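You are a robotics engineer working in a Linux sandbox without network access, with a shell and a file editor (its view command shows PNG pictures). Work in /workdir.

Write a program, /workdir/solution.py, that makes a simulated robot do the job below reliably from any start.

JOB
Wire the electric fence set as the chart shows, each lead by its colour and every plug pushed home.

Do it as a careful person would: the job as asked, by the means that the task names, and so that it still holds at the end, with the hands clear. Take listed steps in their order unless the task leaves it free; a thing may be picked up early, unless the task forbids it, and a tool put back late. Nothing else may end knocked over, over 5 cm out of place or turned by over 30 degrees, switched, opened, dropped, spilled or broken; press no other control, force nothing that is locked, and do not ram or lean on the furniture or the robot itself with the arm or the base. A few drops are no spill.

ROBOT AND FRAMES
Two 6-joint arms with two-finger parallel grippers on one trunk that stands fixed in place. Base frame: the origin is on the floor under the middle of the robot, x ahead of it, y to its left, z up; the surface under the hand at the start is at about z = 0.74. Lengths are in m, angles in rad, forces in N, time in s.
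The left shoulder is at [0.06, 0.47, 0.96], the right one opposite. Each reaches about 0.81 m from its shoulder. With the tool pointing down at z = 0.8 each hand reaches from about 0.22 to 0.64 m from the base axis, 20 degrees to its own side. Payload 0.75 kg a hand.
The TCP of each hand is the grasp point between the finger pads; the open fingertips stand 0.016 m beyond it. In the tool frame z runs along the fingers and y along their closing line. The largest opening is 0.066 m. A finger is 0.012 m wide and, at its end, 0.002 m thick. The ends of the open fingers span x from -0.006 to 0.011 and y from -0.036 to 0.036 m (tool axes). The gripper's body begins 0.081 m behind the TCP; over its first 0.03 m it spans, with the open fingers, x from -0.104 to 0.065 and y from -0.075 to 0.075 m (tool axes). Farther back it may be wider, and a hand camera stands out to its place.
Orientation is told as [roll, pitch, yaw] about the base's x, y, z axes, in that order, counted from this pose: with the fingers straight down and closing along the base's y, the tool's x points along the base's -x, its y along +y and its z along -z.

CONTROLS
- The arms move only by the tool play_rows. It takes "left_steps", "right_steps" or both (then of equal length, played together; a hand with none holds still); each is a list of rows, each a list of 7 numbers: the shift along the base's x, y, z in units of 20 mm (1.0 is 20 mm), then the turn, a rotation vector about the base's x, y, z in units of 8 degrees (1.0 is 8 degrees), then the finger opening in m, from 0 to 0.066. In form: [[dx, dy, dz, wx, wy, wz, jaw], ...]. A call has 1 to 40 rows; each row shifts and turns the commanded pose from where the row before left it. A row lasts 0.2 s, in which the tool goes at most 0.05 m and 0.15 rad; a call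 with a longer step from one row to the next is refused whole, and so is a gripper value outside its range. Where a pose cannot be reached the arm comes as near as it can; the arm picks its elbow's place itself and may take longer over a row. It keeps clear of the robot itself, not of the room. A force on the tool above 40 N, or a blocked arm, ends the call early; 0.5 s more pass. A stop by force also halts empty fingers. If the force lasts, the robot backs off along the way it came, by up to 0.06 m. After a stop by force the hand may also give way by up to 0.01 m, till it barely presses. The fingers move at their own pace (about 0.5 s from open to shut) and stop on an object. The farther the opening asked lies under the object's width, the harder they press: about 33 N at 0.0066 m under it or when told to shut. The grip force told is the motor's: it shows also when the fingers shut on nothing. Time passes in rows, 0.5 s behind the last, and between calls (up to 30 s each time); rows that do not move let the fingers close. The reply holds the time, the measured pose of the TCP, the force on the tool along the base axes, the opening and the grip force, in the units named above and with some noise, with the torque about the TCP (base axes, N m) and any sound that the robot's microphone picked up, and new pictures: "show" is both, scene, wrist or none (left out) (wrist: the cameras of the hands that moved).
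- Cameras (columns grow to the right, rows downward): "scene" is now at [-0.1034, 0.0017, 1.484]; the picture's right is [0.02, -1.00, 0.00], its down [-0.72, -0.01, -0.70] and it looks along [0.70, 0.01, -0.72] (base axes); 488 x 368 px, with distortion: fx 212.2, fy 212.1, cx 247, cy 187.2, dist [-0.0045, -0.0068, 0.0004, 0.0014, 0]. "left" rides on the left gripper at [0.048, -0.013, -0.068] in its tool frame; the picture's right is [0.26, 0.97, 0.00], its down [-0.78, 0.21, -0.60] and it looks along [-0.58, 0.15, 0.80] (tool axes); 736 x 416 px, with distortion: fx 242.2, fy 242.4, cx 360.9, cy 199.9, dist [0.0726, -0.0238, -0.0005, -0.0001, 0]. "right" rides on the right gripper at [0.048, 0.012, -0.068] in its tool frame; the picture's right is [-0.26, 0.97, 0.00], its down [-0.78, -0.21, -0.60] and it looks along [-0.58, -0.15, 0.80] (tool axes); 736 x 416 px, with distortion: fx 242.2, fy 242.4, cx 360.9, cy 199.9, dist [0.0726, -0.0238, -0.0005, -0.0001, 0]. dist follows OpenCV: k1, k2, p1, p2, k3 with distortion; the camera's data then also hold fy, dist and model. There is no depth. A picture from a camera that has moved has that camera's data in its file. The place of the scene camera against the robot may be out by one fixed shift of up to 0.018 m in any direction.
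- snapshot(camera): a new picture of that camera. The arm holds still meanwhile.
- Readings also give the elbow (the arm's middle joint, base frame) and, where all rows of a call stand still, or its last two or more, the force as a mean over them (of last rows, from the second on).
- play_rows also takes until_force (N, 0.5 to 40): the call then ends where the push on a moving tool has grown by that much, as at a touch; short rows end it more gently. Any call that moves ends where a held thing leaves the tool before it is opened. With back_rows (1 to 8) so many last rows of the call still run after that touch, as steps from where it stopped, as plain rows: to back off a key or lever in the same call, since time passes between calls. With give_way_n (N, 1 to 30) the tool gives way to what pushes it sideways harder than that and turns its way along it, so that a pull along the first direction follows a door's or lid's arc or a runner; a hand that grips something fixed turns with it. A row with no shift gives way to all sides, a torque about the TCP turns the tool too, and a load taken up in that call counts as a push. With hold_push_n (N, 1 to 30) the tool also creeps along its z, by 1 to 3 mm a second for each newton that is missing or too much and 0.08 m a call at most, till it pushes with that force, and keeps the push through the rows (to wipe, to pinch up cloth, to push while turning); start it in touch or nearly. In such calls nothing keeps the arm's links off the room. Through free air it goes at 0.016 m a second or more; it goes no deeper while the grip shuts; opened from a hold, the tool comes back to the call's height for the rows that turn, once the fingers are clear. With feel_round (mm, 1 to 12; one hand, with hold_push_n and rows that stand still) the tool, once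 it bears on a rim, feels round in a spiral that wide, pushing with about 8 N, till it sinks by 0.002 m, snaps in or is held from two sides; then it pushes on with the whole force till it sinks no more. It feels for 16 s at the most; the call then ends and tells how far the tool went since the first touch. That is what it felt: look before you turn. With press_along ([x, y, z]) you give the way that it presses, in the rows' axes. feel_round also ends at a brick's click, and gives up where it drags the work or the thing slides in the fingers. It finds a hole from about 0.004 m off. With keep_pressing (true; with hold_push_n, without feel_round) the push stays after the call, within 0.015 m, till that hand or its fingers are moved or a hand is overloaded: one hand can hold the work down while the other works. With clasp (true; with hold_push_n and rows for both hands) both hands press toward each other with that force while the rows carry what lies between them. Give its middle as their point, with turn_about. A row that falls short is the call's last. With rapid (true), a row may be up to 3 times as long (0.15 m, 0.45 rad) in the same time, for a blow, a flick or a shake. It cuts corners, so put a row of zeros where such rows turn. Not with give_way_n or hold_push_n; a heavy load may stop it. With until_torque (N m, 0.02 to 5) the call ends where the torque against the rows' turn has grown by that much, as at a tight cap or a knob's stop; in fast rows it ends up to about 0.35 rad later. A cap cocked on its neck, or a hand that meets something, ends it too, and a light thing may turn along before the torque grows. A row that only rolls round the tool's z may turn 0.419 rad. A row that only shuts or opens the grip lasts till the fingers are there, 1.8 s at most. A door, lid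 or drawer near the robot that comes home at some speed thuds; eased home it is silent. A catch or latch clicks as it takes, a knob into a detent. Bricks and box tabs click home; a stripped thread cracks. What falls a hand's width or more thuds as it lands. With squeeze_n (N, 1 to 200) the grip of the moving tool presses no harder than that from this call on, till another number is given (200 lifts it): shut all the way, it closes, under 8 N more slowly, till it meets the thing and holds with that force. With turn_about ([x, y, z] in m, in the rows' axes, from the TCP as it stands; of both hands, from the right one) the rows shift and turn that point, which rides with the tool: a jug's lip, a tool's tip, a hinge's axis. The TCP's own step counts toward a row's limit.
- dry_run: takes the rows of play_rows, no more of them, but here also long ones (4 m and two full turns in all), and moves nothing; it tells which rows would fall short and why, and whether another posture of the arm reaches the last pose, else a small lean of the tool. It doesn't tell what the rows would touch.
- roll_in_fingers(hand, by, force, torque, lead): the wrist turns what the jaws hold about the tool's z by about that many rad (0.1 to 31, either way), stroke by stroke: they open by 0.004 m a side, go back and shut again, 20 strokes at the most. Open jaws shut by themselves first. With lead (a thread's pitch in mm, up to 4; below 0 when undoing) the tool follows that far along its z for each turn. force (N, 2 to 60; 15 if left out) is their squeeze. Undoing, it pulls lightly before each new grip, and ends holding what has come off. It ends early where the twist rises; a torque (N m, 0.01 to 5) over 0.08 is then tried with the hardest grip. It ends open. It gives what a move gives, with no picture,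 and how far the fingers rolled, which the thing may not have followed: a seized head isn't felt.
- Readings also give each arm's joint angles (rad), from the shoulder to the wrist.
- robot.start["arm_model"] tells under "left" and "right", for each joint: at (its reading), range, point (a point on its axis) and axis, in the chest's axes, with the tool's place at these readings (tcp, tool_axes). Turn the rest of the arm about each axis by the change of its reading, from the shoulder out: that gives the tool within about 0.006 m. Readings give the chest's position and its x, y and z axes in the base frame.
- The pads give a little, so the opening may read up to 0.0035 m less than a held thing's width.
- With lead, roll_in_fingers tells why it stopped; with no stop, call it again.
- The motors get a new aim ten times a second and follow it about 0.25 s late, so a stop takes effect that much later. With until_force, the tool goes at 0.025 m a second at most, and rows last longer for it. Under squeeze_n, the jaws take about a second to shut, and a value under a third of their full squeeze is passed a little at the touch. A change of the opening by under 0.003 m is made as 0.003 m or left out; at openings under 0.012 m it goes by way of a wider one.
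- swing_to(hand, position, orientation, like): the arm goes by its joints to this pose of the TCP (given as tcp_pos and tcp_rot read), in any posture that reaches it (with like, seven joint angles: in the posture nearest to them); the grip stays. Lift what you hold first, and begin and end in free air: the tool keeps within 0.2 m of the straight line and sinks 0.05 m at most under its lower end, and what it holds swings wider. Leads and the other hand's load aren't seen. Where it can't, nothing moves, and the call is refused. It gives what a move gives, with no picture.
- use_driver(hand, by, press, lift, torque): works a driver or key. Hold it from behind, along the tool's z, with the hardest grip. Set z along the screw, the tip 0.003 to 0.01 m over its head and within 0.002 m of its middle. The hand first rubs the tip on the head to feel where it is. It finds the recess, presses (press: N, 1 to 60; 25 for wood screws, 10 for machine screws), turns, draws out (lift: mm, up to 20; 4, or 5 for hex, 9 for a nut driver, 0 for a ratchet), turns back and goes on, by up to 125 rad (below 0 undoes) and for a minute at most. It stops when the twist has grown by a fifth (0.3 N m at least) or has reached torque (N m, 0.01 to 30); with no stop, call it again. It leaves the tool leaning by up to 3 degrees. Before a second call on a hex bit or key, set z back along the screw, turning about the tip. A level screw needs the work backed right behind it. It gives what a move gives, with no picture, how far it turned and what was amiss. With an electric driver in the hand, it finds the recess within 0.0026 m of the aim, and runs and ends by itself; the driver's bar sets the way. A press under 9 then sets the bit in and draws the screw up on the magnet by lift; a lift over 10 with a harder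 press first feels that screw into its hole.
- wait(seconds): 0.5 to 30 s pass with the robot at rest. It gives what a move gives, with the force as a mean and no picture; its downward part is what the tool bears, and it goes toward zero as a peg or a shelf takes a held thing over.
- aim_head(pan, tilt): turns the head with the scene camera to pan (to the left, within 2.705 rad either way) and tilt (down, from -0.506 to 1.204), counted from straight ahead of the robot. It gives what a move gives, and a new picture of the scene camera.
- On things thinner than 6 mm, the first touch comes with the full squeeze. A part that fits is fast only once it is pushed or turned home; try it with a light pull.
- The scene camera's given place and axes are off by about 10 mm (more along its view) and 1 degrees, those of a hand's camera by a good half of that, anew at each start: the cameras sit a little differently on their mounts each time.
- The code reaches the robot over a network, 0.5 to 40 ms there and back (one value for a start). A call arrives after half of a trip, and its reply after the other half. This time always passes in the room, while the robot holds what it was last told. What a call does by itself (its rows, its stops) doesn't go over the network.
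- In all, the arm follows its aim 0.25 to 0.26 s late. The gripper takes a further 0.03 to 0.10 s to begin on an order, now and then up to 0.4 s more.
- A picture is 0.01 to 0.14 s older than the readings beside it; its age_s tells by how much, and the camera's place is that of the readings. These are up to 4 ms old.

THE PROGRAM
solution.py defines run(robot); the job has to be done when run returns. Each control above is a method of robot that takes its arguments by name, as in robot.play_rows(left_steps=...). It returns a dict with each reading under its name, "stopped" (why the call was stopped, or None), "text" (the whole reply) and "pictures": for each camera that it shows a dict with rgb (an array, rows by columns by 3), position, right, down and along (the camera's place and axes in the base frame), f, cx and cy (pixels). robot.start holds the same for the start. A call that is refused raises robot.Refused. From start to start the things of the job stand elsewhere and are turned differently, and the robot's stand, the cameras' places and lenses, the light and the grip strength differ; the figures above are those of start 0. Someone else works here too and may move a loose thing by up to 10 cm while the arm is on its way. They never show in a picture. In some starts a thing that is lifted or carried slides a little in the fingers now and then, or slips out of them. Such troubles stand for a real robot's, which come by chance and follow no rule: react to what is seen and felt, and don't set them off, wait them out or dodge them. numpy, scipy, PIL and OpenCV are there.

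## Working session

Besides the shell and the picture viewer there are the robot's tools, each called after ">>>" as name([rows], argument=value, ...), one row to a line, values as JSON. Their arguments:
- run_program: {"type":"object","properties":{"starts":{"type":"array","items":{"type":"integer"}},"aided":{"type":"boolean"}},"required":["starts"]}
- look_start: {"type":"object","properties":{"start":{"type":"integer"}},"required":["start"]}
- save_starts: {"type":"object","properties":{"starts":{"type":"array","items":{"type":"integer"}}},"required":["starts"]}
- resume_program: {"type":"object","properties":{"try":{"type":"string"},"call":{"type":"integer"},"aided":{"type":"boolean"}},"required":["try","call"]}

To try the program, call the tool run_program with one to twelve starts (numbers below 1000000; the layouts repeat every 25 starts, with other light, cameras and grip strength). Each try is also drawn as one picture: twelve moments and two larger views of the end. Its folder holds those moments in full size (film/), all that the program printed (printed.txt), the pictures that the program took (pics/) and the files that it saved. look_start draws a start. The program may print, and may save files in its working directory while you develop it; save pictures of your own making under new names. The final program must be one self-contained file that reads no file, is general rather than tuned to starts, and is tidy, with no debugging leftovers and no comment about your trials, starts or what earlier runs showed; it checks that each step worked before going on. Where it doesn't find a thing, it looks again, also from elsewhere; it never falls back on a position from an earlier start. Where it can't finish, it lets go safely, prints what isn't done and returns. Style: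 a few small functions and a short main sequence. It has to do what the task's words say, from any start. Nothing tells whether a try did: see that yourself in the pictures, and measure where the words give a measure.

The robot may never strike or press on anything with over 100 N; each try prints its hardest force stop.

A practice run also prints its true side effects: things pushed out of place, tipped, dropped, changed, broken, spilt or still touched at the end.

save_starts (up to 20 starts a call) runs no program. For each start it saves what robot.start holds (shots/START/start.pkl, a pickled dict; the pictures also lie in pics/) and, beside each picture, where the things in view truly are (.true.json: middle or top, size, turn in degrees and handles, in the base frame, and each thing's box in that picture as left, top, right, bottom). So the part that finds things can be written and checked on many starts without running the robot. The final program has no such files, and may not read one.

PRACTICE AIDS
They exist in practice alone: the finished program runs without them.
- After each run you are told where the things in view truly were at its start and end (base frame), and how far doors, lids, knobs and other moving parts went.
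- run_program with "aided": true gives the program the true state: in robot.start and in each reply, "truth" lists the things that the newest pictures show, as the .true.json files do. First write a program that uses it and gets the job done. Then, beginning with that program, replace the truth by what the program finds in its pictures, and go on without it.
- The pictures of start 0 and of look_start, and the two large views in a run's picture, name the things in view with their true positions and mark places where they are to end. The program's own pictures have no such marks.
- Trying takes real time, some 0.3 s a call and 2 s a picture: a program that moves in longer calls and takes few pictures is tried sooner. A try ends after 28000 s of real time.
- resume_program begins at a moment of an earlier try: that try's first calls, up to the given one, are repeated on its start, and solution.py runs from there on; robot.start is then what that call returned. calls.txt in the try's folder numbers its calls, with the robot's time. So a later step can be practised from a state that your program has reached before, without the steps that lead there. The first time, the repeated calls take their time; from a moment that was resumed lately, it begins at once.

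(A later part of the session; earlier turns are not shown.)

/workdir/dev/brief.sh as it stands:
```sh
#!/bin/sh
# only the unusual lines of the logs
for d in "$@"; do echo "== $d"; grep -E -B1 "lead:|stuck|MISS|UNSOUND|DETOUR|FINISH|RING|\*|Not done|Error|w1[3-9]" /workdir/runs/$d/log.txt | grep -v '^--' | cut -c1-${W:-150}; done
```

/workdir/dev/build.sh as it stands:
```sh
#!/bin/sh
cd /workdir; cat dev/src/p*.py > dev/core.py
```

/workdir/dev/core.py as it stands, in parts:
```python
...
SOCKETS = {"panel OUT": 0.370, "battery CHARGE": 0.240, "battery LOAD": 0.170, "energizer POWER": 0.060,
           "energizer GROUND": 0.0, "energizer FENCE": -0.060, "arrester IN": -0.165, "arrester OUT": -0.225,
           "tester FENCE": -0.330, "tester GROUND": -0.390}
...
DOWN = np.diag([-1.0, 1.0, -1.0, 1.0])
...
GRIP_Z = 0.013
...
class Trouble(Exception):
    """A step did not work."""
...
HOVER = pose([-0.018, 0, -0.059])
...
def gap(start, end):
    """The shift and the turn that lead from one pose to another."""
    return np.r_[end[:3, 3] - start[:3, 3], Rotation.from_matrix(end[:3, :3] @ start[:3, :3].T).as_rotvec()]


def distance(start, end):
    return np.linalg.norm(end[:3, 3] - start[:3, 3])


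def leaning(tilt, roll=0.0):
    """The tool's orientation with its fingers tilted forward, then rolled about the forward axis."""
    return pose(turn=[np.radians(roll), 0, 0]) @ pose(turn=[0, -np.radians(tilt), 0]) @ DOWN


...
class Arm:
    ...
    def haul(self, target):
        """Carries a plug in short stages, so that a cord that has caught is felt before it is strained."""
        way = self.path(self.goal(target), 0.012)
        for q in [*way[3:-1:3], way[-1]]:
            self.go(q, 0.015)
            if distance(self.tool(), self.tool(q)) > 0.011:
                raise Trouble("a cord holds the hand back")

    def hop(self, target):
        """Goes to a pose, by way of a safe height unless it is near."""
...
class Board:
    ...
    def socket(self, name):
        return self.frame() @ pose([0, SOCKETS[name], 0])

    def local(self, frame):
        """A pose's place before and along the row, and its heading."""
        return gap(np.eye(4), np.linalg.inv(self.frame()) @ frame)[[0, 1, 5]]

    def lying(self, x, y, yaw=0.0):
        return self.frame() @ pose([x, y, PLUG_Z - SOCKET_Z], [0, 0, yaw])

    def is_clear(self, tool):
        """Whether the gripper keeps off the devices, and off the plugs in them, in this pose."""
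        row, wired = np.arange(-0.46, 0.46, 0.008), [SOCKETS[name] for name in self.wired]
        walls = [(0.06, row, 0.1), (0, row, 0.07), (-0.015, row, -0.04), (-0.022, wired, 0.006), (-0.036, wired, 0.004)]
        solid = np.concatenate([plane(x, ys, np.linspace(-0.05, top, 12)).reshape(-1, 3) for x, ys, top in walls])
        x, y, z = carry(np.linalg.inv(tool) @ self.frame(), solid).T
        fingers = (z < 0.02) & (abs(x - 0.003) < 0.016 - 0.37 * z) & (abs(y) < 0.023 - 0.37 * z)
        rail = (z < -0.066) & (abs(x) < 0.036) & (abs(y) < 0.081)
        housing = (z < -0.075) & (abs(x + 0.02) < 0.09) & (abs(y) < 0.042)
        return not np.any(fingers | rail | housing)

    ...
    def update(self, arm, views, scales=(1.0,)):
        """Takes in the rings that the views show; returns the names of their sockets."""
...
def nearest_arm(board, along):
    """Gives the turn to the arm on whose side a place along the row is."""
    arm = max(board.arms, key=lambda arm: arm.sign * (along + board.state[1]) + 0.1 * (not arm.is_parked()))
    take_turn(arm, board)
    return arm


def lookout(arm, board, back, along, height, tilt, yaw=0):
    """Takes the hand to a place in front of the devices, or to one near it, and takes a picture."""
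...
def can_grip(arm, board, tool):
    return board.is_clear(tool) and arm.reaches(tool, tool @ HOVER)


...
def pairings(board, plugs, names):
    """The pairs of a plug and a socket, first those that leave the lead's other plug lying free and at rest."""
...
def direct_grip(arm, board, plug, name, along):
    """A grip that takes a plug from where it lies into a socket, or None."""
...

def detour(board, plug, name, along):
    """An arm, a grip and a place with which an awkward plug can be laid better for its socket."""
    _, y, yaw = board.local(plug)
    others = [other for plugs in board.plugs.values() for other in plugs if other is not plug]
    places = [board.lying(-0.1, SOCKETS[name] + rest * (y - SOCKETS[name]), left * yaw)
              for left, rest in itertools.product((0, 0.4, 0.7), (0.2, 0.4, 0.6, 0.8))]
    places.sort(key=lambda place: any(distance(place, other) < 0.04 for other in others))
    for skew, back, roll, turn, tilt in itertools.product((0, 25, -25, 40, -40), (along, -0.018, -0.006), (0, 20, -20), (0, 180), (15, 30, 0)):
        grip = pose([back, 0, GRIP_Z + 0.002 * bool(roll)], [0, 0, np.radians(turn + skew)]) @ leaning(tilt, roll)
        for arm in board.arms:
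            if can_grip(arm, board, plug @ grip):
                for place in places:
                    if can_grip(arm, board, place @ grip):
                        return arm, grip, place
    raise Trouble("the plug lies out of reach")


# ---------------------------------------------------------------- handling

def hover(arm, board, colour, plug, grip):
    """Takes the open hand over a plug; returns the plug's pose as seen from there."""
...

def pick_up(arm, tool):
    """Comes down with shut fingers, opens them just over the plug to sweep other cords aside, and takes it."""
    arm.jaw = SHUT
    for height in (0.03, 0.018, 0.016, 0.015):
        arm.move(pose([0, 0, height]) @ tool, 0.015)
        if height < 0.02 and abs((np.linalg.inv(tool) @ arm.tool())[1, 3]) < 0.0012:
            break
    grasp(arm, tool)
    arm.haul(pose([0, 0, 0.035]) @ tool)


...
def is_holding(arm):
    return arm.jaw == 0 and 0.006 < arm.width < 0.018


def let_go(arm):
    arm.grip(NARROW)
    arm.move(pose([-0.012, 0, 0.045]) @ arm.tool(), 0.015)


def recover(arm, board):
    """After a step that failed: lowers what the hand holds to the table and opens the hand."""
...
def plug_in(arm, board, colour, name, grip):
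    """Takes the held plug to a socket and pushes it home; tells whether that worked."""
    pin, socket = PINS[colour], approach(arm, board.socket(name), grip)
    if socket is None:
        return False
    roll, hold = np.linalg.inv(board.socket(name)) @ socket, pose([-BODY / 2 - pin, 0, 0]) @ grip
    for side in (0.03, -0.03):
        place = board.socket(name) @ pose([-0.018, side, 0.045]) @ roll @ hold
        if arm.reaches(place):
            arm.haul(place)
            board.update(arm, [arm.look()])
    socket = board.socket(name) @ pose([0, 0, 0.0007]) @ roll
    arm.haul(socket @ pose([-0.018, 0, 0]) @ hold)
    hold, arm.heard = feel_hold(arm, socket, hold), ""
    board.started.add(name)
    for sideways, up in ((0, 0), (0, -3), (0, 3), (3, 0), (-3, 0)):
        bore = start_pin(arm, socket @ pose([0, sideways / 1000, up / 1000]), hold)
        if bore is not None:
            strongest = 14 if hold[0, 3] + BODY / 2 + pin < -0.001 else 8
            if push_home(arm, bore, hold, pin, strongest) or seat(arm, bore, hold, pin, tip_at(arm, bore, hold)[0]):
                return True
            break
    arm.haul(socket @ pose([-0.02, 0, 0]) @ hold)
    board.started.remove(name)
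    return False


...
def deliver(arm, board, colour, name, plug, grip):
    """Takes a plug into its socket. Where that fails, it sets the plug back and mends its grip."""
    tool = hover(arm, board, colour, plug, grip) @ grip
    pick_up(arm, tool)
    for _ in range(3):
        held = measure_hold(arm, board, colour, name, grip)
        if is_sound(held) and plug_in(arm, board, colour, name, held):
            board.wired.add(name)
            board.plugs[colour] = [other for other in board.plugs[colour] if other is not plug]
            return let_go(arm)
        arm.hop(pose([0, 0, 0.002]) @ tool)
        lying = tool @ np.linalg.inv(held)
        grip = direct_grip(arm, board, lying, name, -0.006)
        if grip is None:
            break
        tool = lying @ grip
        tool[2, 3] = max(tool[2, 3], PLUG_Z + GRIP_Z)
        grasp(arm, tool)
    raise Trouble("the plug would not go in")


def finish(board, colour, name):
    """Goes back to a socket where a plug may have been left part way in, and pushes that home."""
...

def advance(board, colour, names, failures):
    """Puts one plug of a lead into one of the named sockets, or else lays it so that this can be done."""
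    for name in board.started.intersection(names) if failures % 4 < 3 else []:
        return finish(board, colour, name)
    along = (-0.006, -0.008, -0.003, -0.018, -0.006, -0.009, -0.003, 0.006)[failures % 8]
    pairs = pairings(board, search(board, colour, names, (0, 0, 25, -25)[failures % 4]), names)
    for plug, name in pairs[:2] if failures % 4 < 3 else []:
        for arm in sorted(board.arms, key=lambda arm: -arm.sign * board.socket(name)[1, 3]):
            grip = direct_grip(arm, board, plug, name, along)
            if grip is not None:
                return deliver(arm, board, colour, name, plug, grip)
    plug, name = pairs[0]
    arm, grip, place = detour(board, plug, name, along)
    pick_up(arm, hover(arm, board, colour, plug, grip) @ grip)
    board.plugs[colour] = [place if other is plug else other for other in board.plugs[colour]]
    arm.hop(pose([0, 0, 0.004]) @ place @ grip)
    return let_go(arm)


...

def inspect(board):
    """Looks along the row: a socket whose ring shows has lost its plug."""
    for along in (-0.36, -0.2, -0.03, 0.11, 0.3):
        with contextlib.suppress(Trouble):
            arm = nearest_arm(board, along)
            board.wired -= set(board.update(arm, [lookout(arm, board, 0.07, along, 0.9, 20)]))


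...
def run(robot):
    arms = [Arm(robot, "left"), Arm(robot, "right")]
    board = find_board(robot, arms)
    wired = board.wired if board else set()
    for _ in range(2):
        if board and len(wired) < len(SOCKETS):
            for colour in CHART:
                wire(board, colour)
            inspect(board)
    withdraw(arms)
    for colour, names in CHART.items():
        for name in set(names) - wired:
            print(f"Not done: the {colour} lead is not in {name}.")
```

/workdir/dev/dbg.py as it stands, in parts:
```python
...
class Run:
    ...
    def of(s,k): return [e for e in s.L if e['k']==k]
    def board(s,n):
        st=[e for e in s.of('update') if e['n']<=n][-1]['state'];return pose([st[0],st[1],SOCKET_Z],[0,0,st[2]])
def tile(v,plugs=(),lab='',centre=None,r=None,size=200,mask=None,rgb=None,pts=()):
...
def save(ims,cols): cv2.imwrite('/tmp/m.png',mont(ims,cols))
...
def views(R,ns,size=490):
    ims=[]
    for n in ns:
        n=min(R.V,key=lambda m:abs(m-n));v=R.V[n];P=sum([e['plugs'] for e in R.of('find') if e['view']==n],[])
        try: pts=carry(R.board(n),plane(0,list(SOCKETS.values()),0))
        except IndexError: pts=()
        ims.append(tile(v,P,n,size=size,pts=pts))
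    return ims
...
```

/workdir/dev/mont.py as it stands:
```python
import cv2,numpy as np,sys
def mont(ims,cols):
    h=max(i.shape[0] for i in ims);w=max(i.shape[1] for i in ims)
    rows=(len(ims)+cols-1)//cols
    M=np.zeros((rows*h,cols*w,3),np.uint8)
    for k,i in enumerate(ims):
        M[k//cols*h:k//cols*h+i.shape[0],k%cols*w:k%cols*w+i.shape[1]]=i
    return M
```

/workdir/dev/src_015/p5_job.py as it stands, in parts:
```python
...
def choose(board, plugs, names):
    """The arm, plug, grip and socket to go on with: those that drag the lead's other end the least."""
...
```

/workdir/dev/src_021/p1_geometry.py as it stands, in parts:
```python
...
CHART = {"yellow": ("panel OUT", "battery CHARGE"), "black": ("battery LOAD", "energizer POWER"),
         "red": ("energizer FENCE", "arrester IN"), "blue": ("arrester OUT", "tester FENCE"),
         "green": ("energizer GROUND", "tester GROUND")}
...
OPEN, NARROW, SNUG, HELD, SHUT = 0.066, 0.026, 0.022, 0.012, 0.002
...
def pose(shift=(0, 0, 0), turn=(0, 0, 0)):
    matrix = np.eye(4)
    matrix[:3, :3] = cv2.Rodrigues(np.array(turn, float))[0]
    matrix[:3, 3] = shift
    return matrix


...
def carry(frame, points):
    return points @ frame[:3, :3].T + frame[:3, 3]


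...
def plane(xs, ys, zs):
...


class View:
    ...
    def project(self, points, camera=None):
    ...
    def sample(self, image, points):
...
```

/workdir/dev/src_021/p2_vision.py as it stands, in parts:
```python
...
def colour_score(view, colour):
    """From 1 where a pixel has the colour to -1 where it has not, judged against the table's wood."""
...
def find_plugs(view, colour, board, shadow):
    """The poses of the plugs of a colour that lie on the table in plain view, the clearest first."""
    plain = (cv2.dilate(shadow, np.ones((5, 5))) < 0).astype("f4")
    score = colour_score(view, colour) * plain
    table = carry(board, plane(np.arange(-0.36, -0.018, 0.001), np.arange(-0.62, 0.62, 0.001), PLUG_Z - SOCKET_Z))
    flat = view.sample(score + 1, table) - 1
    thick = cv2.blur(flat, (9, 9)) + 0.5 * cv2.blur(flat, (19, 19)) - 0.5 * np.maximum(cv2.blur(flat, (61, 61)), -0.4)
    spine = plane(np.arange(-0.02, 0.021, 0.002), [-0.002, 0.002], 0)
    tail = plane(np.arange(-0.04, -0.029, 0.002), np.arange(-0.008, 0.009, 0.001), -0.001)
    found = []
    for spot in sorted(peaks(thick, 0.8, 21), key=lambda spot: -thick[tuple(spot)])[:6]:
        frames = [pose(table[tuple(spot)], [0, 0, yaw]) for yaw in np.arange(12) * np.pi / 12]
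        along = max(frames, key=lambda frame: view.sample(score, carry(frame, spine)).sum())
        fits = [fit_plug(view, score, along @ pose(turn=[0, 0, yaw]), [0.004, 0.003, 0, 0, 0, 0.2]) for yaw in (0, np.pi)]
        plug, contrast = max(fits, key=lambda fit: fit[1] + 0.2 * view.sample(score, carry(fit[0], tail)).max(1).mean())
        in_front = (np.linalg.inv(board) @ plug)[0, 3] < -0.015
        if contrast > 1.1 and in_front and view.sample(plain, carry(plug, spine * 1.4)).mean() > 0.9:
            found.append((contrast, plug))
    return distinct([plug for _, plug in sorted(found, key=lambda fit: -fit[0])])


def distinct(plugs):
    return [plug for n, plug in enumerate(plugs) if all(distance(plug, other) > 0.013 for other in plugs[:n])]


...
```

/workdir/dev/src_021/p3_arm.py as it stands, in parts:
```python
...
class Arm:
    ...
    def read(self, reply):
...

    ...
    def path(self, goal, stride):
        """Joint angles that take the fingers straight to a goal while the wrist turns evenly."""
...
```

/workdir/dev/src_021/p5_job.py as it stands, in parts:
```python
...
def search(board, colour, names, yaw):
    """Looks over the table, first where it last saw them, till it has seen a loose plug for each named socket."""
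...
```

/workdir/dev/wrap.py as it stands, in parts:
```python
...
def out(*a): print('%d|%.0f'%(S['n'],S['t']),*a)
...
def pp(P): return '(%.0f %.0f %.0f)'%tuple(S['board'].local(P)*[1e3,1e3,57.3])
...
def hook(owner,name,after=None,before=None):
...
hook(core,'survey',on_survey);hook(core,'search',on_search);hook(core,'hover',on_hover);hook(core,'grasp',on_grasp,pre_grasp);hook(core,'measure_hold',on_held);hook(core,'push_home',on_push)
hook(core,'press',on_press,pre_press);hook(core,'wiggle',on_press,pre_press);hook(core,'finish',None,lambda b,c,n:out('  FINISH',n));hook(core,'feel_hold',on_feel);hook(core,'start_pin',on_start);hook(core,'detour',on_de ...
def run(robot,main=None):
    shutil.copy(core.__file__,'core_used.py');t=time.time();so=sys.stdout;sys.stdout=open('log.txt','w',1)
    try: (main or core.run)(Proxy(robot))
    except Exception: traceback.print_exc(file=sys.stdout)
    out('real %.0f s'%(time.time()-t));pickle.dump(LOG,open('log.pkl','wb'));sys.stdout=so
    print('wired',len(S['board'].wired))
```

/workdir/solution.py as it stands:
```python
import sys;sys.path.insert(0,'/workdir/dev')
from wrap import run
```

View /tmp/m.png

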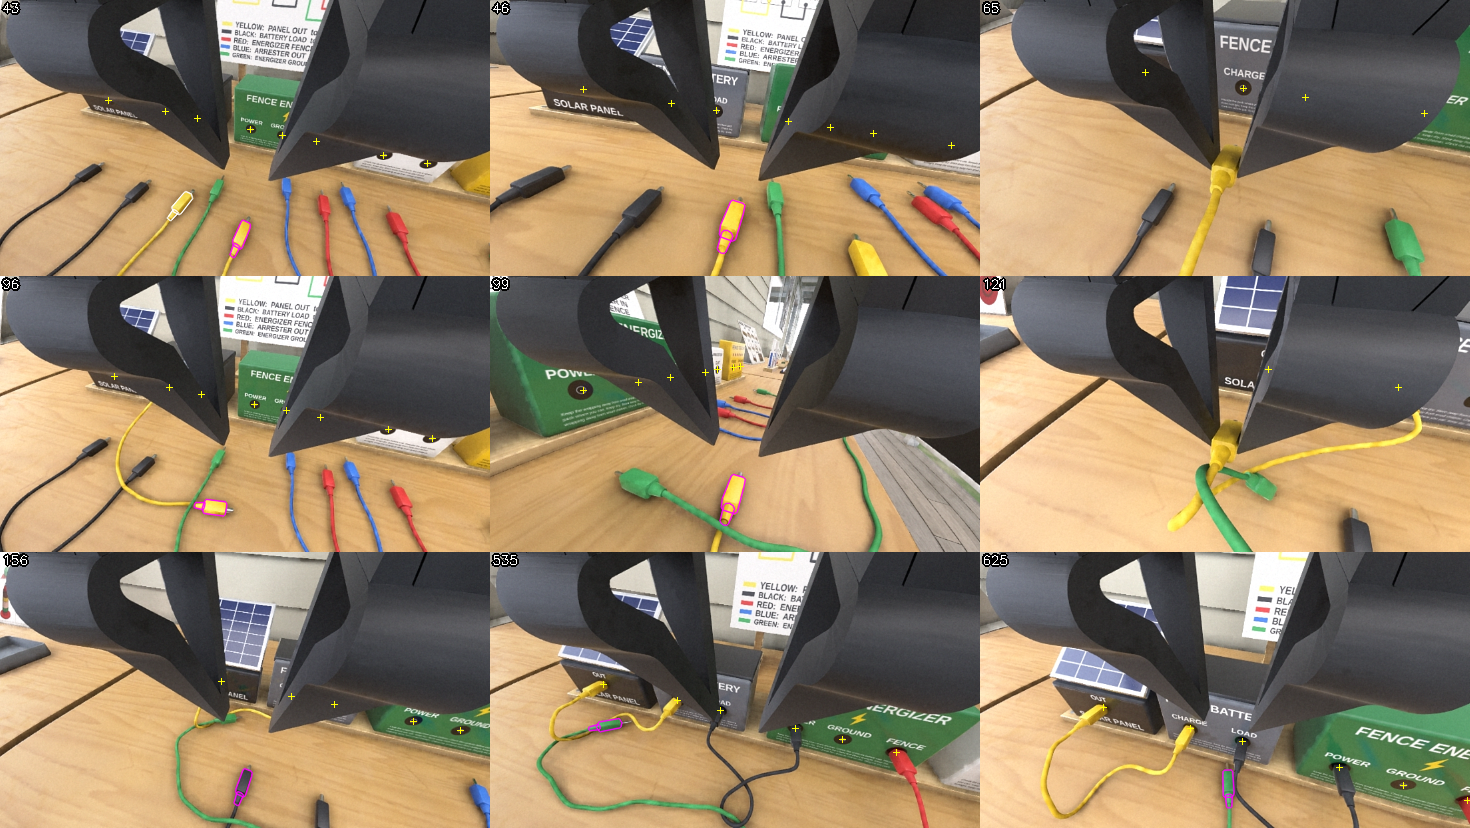

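```bash
cd /workdir/dev; cat > /tmp/a.py <<'E'
import sys;sys.path.insert(0,'/workdir/dev')
from dbg import *
ims=[]
for name,ns in (('23_start10',[491,494,500,508,530,565,618,621]),('23_start6',[219,227]),('23_start9',[464,482,500,533,617]),('23_start12',[541])):
    R=Run(name);ims+=views(R,ns,390)
save(ims,4)
R=Run('23_start6');print([(e['view'],len(e['plugs'])) for e in R.of('find') if 205<e['view']<250])
E
python3 /tmp/a.py; sed -n '11,20p' ../runs/023_start6/log.txt | cut -c1-100
```

```text
[(223, 0), (225, 0), (227, 1), (231, 0), (235, 2), (238, 0), (241, 0), (243, 0), (245, 0), (247, 0), (249, 0)]
158|267 black (-66 396 -12) (-86 304 -12)
166|284   grasp l (-87 304 -13) t30 w12.0 dz-1.9
209|342    battery LOAD [-8.4 -0.7 11.8] 30 r0 touch 2:1.4 2:1.5 [0.8 -0.7]
218|355    OK bore [1.0 -0.4] 4:1.7 6:4.1 | 6:5.8 8:8.6 0:8.5 [-1.1 0.2] F19
227|370 black (-113 609 179)
black lead: the plug is not where it was
235|395 black (-45 612 3) (-81 612 178)
black lead: the plug is not where it was
251|424 black (-134 313 59)
259|438   grasp l (-136 309 61) t30 w12.0 dz-0.5
```

View /tmp/m.png

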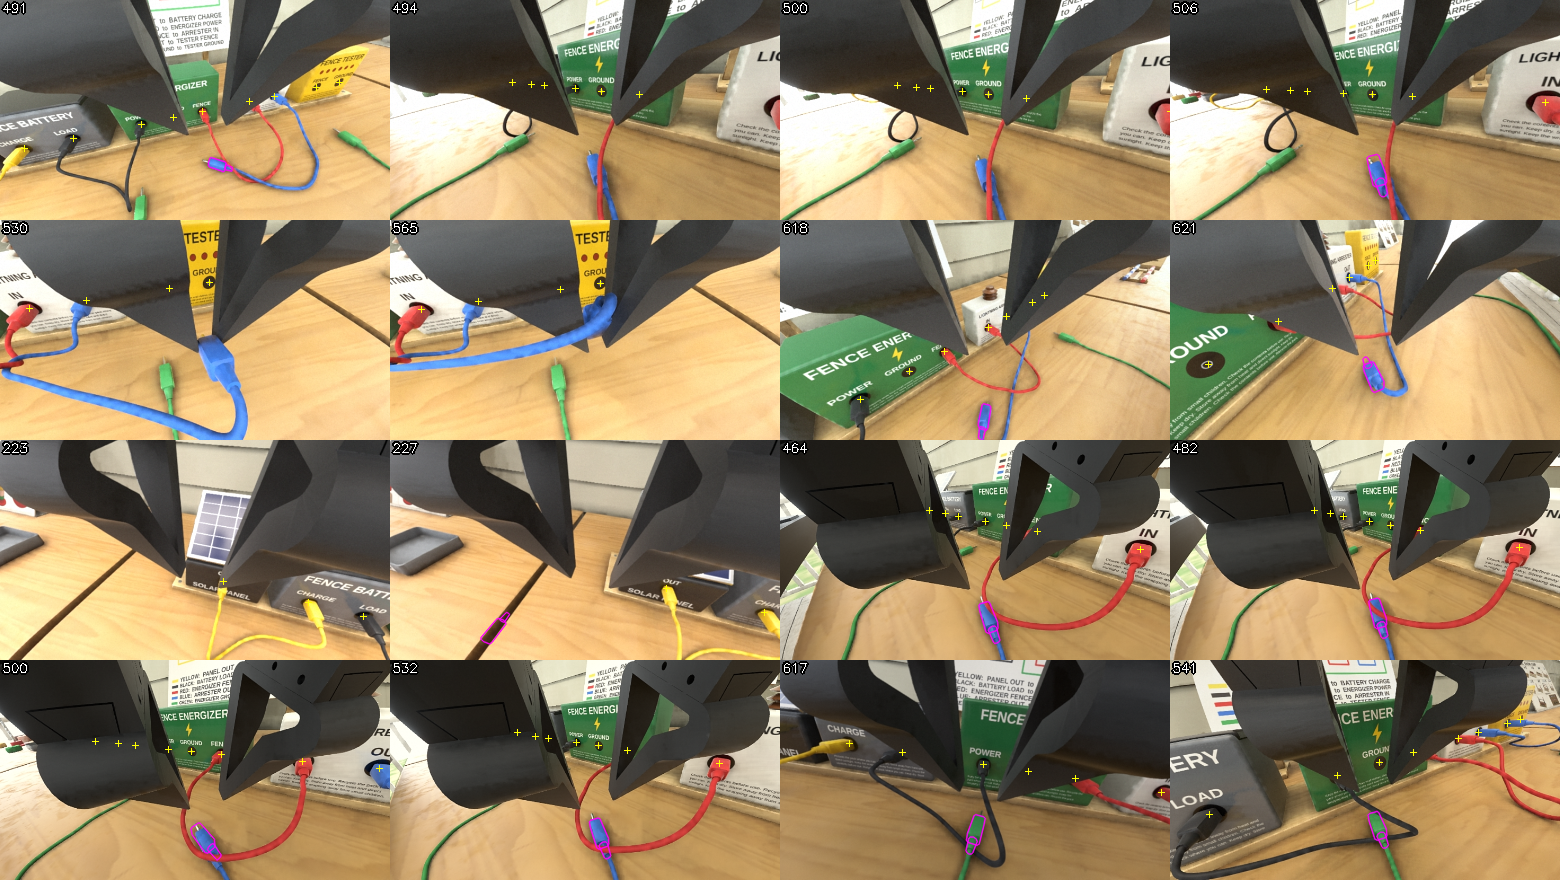

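```bash
cd /workdir; grep -h -E "OK  |stuck  " runs/023_*/log.txt | cut -c1-130; cat > dev/stat.py <<'E'
import re,sys,glob,numpy as np
rows=[]
for f in sorted(sum([glob.glob('/workdir/runs/%s*/log.txt'%a) for a in sys.argv[1:]],[])):
    L=open(f).read().split('\n')
    for i,l in enumerate(L):
        m=re.search(r'(\w+ \w+) \[(\S+) (\S+) (\S+)\] (\d+) r(\S+) touch.* 2:(\S+) \[',l)
        if m:
            miss=0
            for k in L[i+1:i+8]:
                if 'MISS' in k: miss+=1
                b=re.search(r'bore \[(\S+) (\S+)\]',k)
                if b: rows.append((m[1],*map(float,m.groups()[1:]),float(b[1]),float(b[2]),miss,'stuck' in k));break
A=np.array([r[1:] for r in rows],float);np.set_printoptions(precision=2,suppress=True)
print('n',len(A),'cols x y z tilt roll touch by bz miss stuck')
for n in dict.fromkeys(r[0] for r in rows):
    k=np.array([r[0]==n for r in rows]);print('%-17s'%n,A[k].mean(0),A[k][:,5:8].std(0))
k=A[:,5]<5;X=np.c_[np.ones(k.sum()),A[k,5],A[k,2]-13];print('bz ~ 1,touch,z',np.linalg.lstsq(X,A[k,7],rcond=None)[0])
E
mv dev/stat.py dev/tstat.py; python3 dev/tstat.py 021 023
```

```text
417|638    OK  6:9.2 8:9.4 10:10.2 12:13.5 0:13.5 [-0.3 0.9] F31
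486|730    OK  6:10.4 8:10.0 10:11.3 12:12.9 14:15.0 0:14.3 [-0.8 0.2] F31
770|1173    OK  6:8.5 8:9.4 10:10.4 12:12.1 14:13.9 0:13.9 [0.5 0.5] F22
843|1278    OK  6:9.4 8:9.8 10:10.2 12:11.7 14:14.3 0:14.2 [-1.2 0.3] F34
435|651    OK  6:10.8 8:12.1 0:12.1 [0.3 0.7] F24
503|745    OK  6:9.1 8:12.1 10:14.1 0:13.8 [-0.2 0.3] F23
648|966    OK  6:9.8 8:10.7 10:12.2 12:14.1 0:13.6 [-0.6 0.0] F24
531|815    OK  6:8.6 8:9.0 10:10.4 12:12.6 0:12.8 [0.1 0.5] F24
641|1010    OK  6:10.8 8:11.4 0:11.1 [-0.1 0.1] F22
556|845    stuck  6:11.4 8:11.8 10:12.7 12:12.5 14:13.9 16:14.6 18:16.9 0:17.3 [-0.7 0.9] F35
562|852    OK  6:12.1 8:14.6 0:14.7 [-0.8 -0.4] F22
700|1054    OK  6:11.3 8:12.4 0:12.8 [0.5 0.8] F25
383|591    OK  6:6.7 8:7.4 10:10.0 0:9.8 [-0.5 0.0] F26
512|770    OK  6:12.8 8:14.5 10:15.8 0:15.8 [0.8 0.3] F28
339|510    OK  6:9.3 8:9.1 10:9.9 12:10.2 14:14.1 0:14.4 [0.9 0.5] F34
605|912    OK  6:11.8 8:15.4 0:14.9 [0.6 -0.3] F21
n 79 cols x y z tilt roll touch by bz miss stuck
battery CHARGE    [-5.03 -0.49 13.   29.75  0.    0.23  0.05  0.35  0.    0.  ] [0.41 0.7  1.17]
panel OUT         [-5.34 -0.65 13.1  27.    0.    0.88  0.21  1.01  0.    0.  ] [0.8  0.8  0.83]
battery LOAD      [-7.56 -0.46 12.78 30.38 -1.88  0.86 -0.28  0.02  0.    0.  ] [0.64 0.56 0.95]
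energizer POWER   [ -7.76  -0.4   12.72  30.   -11.25   0.71  -0.04   0.95   0.     0.  ] [0.92 0.82 0.85]
energizer FENCE   [-5.5   0.36 13.67 29.25  1.88  0.96  0.06  0.41  0.    0.25] [0.67 0.68 1.24]
arrester IN       [-5.71  0.3  13.8  29.88  0.    0.89 -0.15  0.04  0.    0.12] [0.56 0.62 0.7 ]
arrester OUT      [-4.49  0.25 13.99 30.12  0.    0.54 -0.26  0.4   0.    0.25] [0.78 0.68 0.99]
tester FENCE      [-5.86  0.53 13.73 30.75  1.88  2.   -0.25  1.94  0.38  0.88] [2.8  0.43 1.36]
energizer GROUND  [-4.63 -0.11 13.57 29.57 -6.43  0.94  0.29  0.99  0.29  0.14] [0.99 1.06 1.34]
tester GROUND     [-5.64  0.34 14.18 30.5   7.5   1.74  0.05  0.2   0.25  0.38] [0.48 0.56 1.12]
bz ~ 1,touch,z [ 0.69 -0.07  0.  ]
```

```bash
cd /workdir/dev; cat > ed.py <<'E'
def sub(fn,a,b,cnt=1):
    s=open(fn).read();assert s.count(a)>=1,(fn,a);open(fn,'w').write(s.replace(a,b) if cnt==0 else s.replace(a,b,cnt))
def between(fn,a,b,new):
    s=open(fn).read();i=s.index(a);j=s.index(b,i);open(fn,'w').write(s[:i]+new+s[j:])
p1,p2,p3,p4,p5=['/workdir/dev/src/'+n for n in ('p1_geometry.py','p2_vision.py','p3_arm.py','p4_board.py','p5_job.py')]
E
python3 - <<'E'
from ed import *
sub(p2,'np.arange(-0.62, 0.62, 0.001)','np.arange(-0.56, 0.56, 0.001)')
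sub(p2,'''def distinct(plugs):''','''def follow_cord(view, colour, plug, shadow):
    """Poses along a plug's cord, first those that are clear of other cords and far from the devices."""
    scores = {name: colour_score(view, name) * (shadow < 0) for name in CHART}
    own, others = scores.pop(colour), np.max(list(scores.values()), 0).clip(0)
    ahead = plane(np.arange(-0.02, -0.001, 0.002), [-0.0005, 0.0005], 0)
    around = plane(np.arange(-0.02, 0.021, 0.001), np.arange(-0.016, 0.017, 0.001), 0)
    spot, spots = plug @ pose([-0.024, 0, -0.004]), []
    for _ in range(8):
        turns = [spot @ pose(turn=[0, 0, turn]) for turn in np.radians(sorted(range(-40, 41, 4), key=abs))]
        spot = max(turns, key=lambda turn: view.sample(own, carry(turn, ahead)).sum()) @ pose([-0.01, 0, 0])
        if view.sample(own, carry(spot, ahead + [0.011, 0, 0])).mean() > 0:
            spots.append(spot)
    return sorted(spots, key=lambda spot: view.sample(others, carry(spot, around)).mean() + spot[0, 3])


def distinct(plugs):''')
E
sh build.sh; cat > /tmp/a.py <<'E'
import sys;sys.path.insert(0,'/workdir/dev')
from dbg import *
ims=[]
for name,ns in (('23_start10',[491,497,618]),('23_start8',[535,625,96]),('23_start9',[461,497,614]),('23_start12',[538,647]),('23_start10',[215])):
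    R=Run(name)
    for n in ns:
        e=min([e for e in R.of('find') if e['plugs']],key=lambda e:abs(e['view']-n));v=R.V[e['view']]
        S=follow_cord(v,e['colour'],e['plugs'][0],R.sv[v.side]['shadows'][NARROW])
        im=tile(v,e['plugs'],v.n,v.project(e['plugs'][0][:3,3]),130,size=330,pts=[s[:3,3] for s in S[1:]])
        if S:
            c=((v.project(S[0][:3,3])-v.project(e['plugs'][0][:3,3])+130)*330/260);cv2.circle(im,(int(329-c[0]),int(329-c[1])),7,(255,255,255),2)
        ims.append(im)
save(ims,4)
E
python3 /tmp/a.py
```

```text
(no output)
```

View /tmp/m.png

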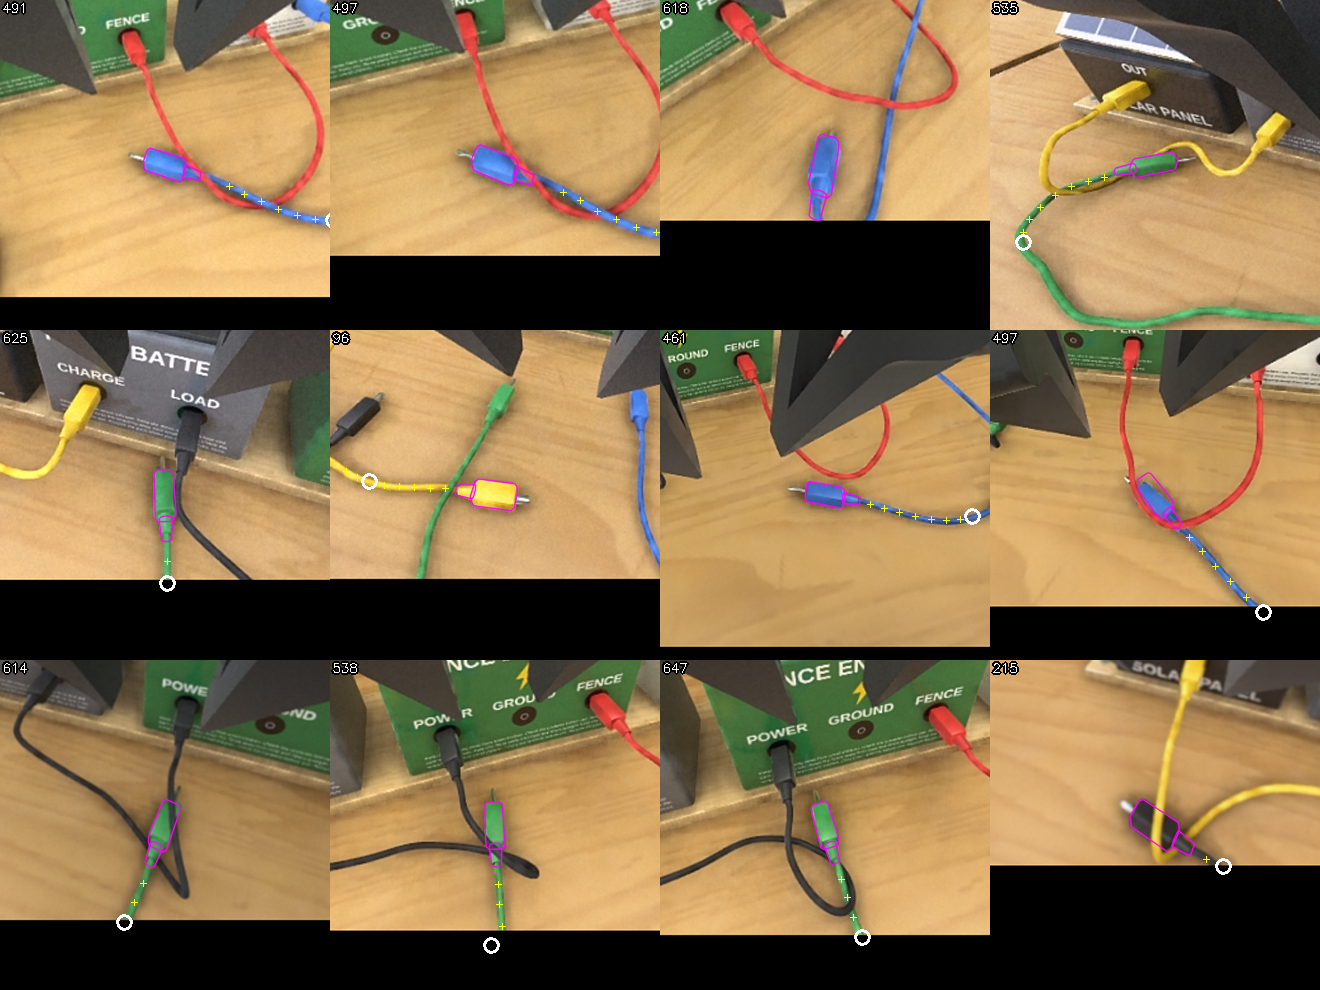

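```bash
cd /workdir/dev; python3 - <<'E'
from ed import *
sub(p2,"own, others = scores.pop(colour), np.max","own, others = scores.pop(colour) + 1, np.max")
sub(p2,"0, 0])).mean() > 0:","0, 0])).mean() > 1.2:")
sub(p5,"0.006 < arm.width < 0.018","0.0015 < arm.width < 0.018")
sub(p5,"pose([0, 0, 0.0007]) @ roll","pose([0, 0, 0.0012]) @ roll")
between(p5,'def detour(','# ---------------------------------------------------------------- handling','''def choose(board, plugs, names, along):
    """A plug and its socket, with an arm and a grip that take it straight there if there are such."""
    pairs = pairings(board, plugs, names)
    for plug, name in pairs[:2]:
        for arm in sorted(board.arms, key=lambda arm: -arm.sign * board.socket(name)[1, 3]):
            grip = direct_grip(arm, board, plug, name, along)
            if grip is not None:
                return plug, name, arm, grip
    return *pairs[0], None, None


def detour(board, plug, name):
    """An arm, a grip and a place with which an awkward plug can be laid better for its socket."""
    _, y, yaw = board.local(plug)
    others = [other for plugs in board.plugs.values() for other in plugs if other is not plug]
    places = [board.lying(-0.1, SOCKETS[name] + rest * (y - SOCKETS[name]), left * yaw)
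              for left, rest in itertools.product((0, 0.4, 0.7), (0.2, 0.4, 0.6, 0.8))]
    places.sort(key=lambda place: any(distance(place, other) < 0.04 for other in others))
    grips = itertools.product((0, 25, -25, 40, -40), (-0.006, -0.018), (0, 20, -20), (0, 180), (15, 30, 0))
    for (skew, along, roll, turn, tilt), arm in itertools.product(grips, board.arms):
        grip = pose([along, 0, GRIP_Z + 0.002 * bool(roll)], [0, 0, np.radians(turn + skew)]) @ leaning(tilt, roll)
        if can_grip(arm, board, plug @ grip):
            for place in places:
                if can_grip(arm, board, place @ grip):
                    return arm, grip, place
    raise Trouble("the plug lies out of reach")


''')
between(p5,'def advance(','def inspect(','''def lay_better(board, colour, name, plug):
    arm, grip, place = detour(board, plug, name)
    pick_up(arm, hover(arm, board, colour, plug, grip) @ grip)
    board.moved(colour, plug, place)
    arm.hop(pose([0, 0, 0.004]) @ place @ grip)
    let_go(arm)


def tug(board, colour, plug):
    """Draws a plug out from under other things by a free stretch of its cord."""
    x, y, _ = board.local(plug @ pose([-0.06, 0, 0]))
    arm = nearest_arm(board, y)
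    spots = follow_cord(lookout(arm, board, 0.02 - x, y, 0.91, 0), colour, plug, arm.shadows[NARROW])
    for spot, turn in itertools.product(spots, (0, np.pi)):
        tool, back = spot @ pose([0, 0, 0.014], [0, 0, turn]) @ DOWN, board.local(spot)[0]
        way = gap(plug, spot)[:2] * 0.075 / distance(plug, spot)
        way = pose([np.clip(back + way[0], -0.22, -0.08) - back, way[1], 0])
        if can_grip(arm, board, tool) and can_grip(arm, board, way @ tool):
            arm.hop(tool @ HOVER)
            pick_up(arm, tool, 0.01)
            board.moved(colour, plug, way @ plug)
            arm.haul(pose([0, 0, 0.01]) @ way @ tool)
            return let_go(arm)
    raise Trouble("no free stretch of the cord is in reach")


def advance(board, colour, names, setbacks):
    """Takes one step toward getting a plug of a lead into one of the named sockets; setbacks vary the way."""
    for name in board.started.intersection(names) if setbacks % 3 < 2 else []:
        return finish(board, colour, name)
    plugs = search(board, colour, names, (0, 0, 0, 0, 25, -25)[setbacks % 6])
    plug, name, arm, grip = choose(board, plugs, names, (-0.006, -0.009, -0.006, -0.006, -0.003)[setbacks % 5])
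    if setbacks % 3 == 2:
        tug(board, colour, plug)
    elif grip is None:
        lay_better(board, colour, name, plug)
    else:
        deliver(arm, board, colour, name, plug, grip)


def wire(board, colour):
    """Puts one more plug of a lead into its socket."""
    names, setbacks = [name for name in CHART[colour] if name not in board.wired], 0
    for _ in range(10):
        if names and board.wired.isdisjoint(names):
            try:
                advance(board, colour, names, setbacks)
                setbacks += setbacks % 3 == 2
            except Trouble as trouble:
                print(f"{colour} lead: {trouble}")
                setbacks += 1
                for arm in board.arms:
                    recover(arm, board)


''')
sub(p5,'''            for colour in CHART:
                wire(board, colour)
''','''            for colour in CHART:
                wire(board, colour)
                wire(board, colour)
''')
sub(p5,'def pick_up(arm, tool):','def pick_up(arm, tool, lift=0.035):')
sub(p5,'arm.haul(pose([0, 0, 0.035]) @ tool)','arm.haul(pose([0, 0, lift]) @ tool)')
sub(p5,'''            board.plugs[colour] = [other for other in board.plugs[colour] if other is not plug]
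''','''            board.moved(colour, plug)
''')
sub(p4,'''    def is_clear(self''','''    def moved(self, colour, plug, *place):
        """Notes that a plug has left its place on the table, for another one if that is given."""
        self.plugs[colour] = [*place, *(other for other in self.plugs[colour] if other is not plug)]

    def is_clear(self''')
w='wrap.py'
sub(w,"hook(core,'finish',","hook(core,'tug',lambda r,*a:out('  tug done'),lambda b,c,p:(out('  TUG',pp(p)),S.update(pick='cord')));hook(core,'finish',")
sub(w,"def run(robot,main=None):","""def force_tugs():
    f=core.wire
    def g(b,colour):
        names=[n for n in core.CHART[colour] if n not in b.wired]
        if names:
            try: core.advance(b,colour,names,2)
            except core.Trouble as t:
                print('tug lead:',t)
                for a in b.arms: core.recover(a,b)
        f(b,colour)
    core.wire=g
def run(robot,main=None):""")
sub('brief.sh','DETOUR|','DETOUR|TUG|')
E
sh build.sh; cd ..; printf "import sys;sys.path.insert(0,'/workdir/dev')\nfrom wrap import run,force_tugs\nforce_tugs()\n" > solution.py; python3 -c "import solution"; python3 -m pyflakes dev/core.py 2>&1 | head
```

```text
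python3.13: No module named pyflakes
```

>>> run_program(starts=[8,10])

```text
start 8: the program ran to its end; ended at 1418 s after 901 calls; force stops 0; side effects: none; picture: runs/024_start8/film.png
truly, at the start (base frame, m): yellow lead middle [0.305, 0.049, 0.743]; yellow plug middle [0.403, 0.079, 0.746], turned -100.0 degrees; yellow plug middle [0.386, -0.013, 0.746], turned -99.0 degrees; black lead middle [0.316, 0.206, 0.743]; black plug middle [0.41, 0.243, 0.746], turned -96.0 degrees; black plug middle [0.401, 0.15, 0.746], turned -96.0 degrees; red lead middle [0.368, -0.167, 0.744]; red plug middle [0.46, -0.118, 0.746], turned -89.0 degrees; red plug middle [0.462, -0.212, 0.746], turned -89.0 degrees; blue lead middle [0.389, -0.119, 0.743]; blue plug middle [0.476, -0.061, 0.746], turned -83.0 degrees; blue plug middle [0.487, -0.155, 0.746], turned -83.0 degrees; green lead middle [0.292, -0.142, 0.743]; green plug middle [0.439, 0.043, 0.746], turned -90.0 degrees; green plug middle [0.44, -0.327, 0.746], turned -89.0 degrees
truly, at the end (base frame, m): yellow lead middle [0.508, 0.289, 0.768]; yellow plug middle [0.534, 0.2, 0.792], turned -92.0 degrees; yellow plug middle [0.535, 0.33, 0.793], turned -89.0 degrees; black lead middle [0.499, 0.039, 0.773]; black plug middle [0.535, 0.02, 0.793], turned -88.0 degrees; black plug middle [0.535, 0.129, 0.792], turned -87.0 degrees; red lead middle [0.449, -0.15, 0.776]; red plug middle [0.538, -0.1, 0.792], turned -90.0 degrees; red plug middle [0.538, -0.205, 0.792], turned -90.0 degrees; blue lead middle [0.485, -0.35, 0.77]; blue plug middle [0.538, -0.37, 0.792], turned -90.0 degrees; blue plug middle [0.538, -0.265, 0.792], turned -89.0 degrees; green lead middle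 [0.397, -0.229, 0.757]; green plug middle [0.538, -0.04, 0.792], turned -90.0 degrees; green plug middle [0.538, -0.43, 0.792], turned -90.0 degrees
wired 10

start 10: the program ran to its end; ended at 1472 s after 958 calls; force stops 1, the hardest at 40 N; side effects: none; picture: runs/024_start10/film.png
truly, at the start (base frame, m): yellow lead middle [0.327, 0.123, 0.743]; yellow plug middle [0.411, 0.179, 0.746], turned -84.0 degrees; yellow plug middle [0.421, 0.086, 0.746], turned -84.0 degrees; black lead middle [0.362, 0.322, 0.743]; black plug middle [0.452, 0.37, 0.746], turned -90.0 degrees; black plug middle [0.452, 0.275, 0.746], turned -90.0 degrees; red lead middle [0.296, -0.209, 0.744]; red plug middle [0.35, -0.124, 0.747], turned -60.0 degrees; red plug middle [0.4, -0.197, 0.746], turned -58.0 degrees; blue lead middle [0.334, -0.15, 0.743]; blue plug middle [0.389, -0.063, 0.746], turned -60.0 degrees; blue plug middle [0.439, -0.143, 0.746], turned -60.0 degrees; green lead middle [0.239, -0.166, 0.742]; green plug middle [0.38, 0.024, 0.746], turned -88.0 degrees; green plug middle [0.393, -0.346, 0.746], turned -88.0 degrees
truly, at the end (base frame, m): yellow lead middle [0.428, 0.287, 0.769]; yellow plug middle [0.485, 0.201, 0.792], turned -93.0 degrees; yellow plug middle [0.486, 0.33, 0.792], turned -90.0 degrees; black lead middle [0.449, 0.042, 0.771]; black plug middle [0.485, 0.02, 0.793], turned -89.0 degrees; black plug middle [0.485, 0.129, 0.792], turned -88.0 degrees; red lead middle [0.398, -0.155, 0.778]; red plug middle [0.488, -0.1, 0.792], turned -90.0 degrees; red plug middle [0.488, -0.205, 0.792], turned -90.0 degrees; blue lead middle [0.447, -0.349, 0.768]; blue plug middle [0.488, -0.37, 0.792],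 turned -90.0 degrees; blue plug middle [0.488, -0.265, 0.792], turned -90.0 degrees; green lead middle [0.347, -0.238, 0.757]; green plug middle [0.488, -0.04, 0.792], turned -90.0 degrees; green plug middle [0.487, -0.43, 0.792], turned -90.0 degrees
wired 10
```

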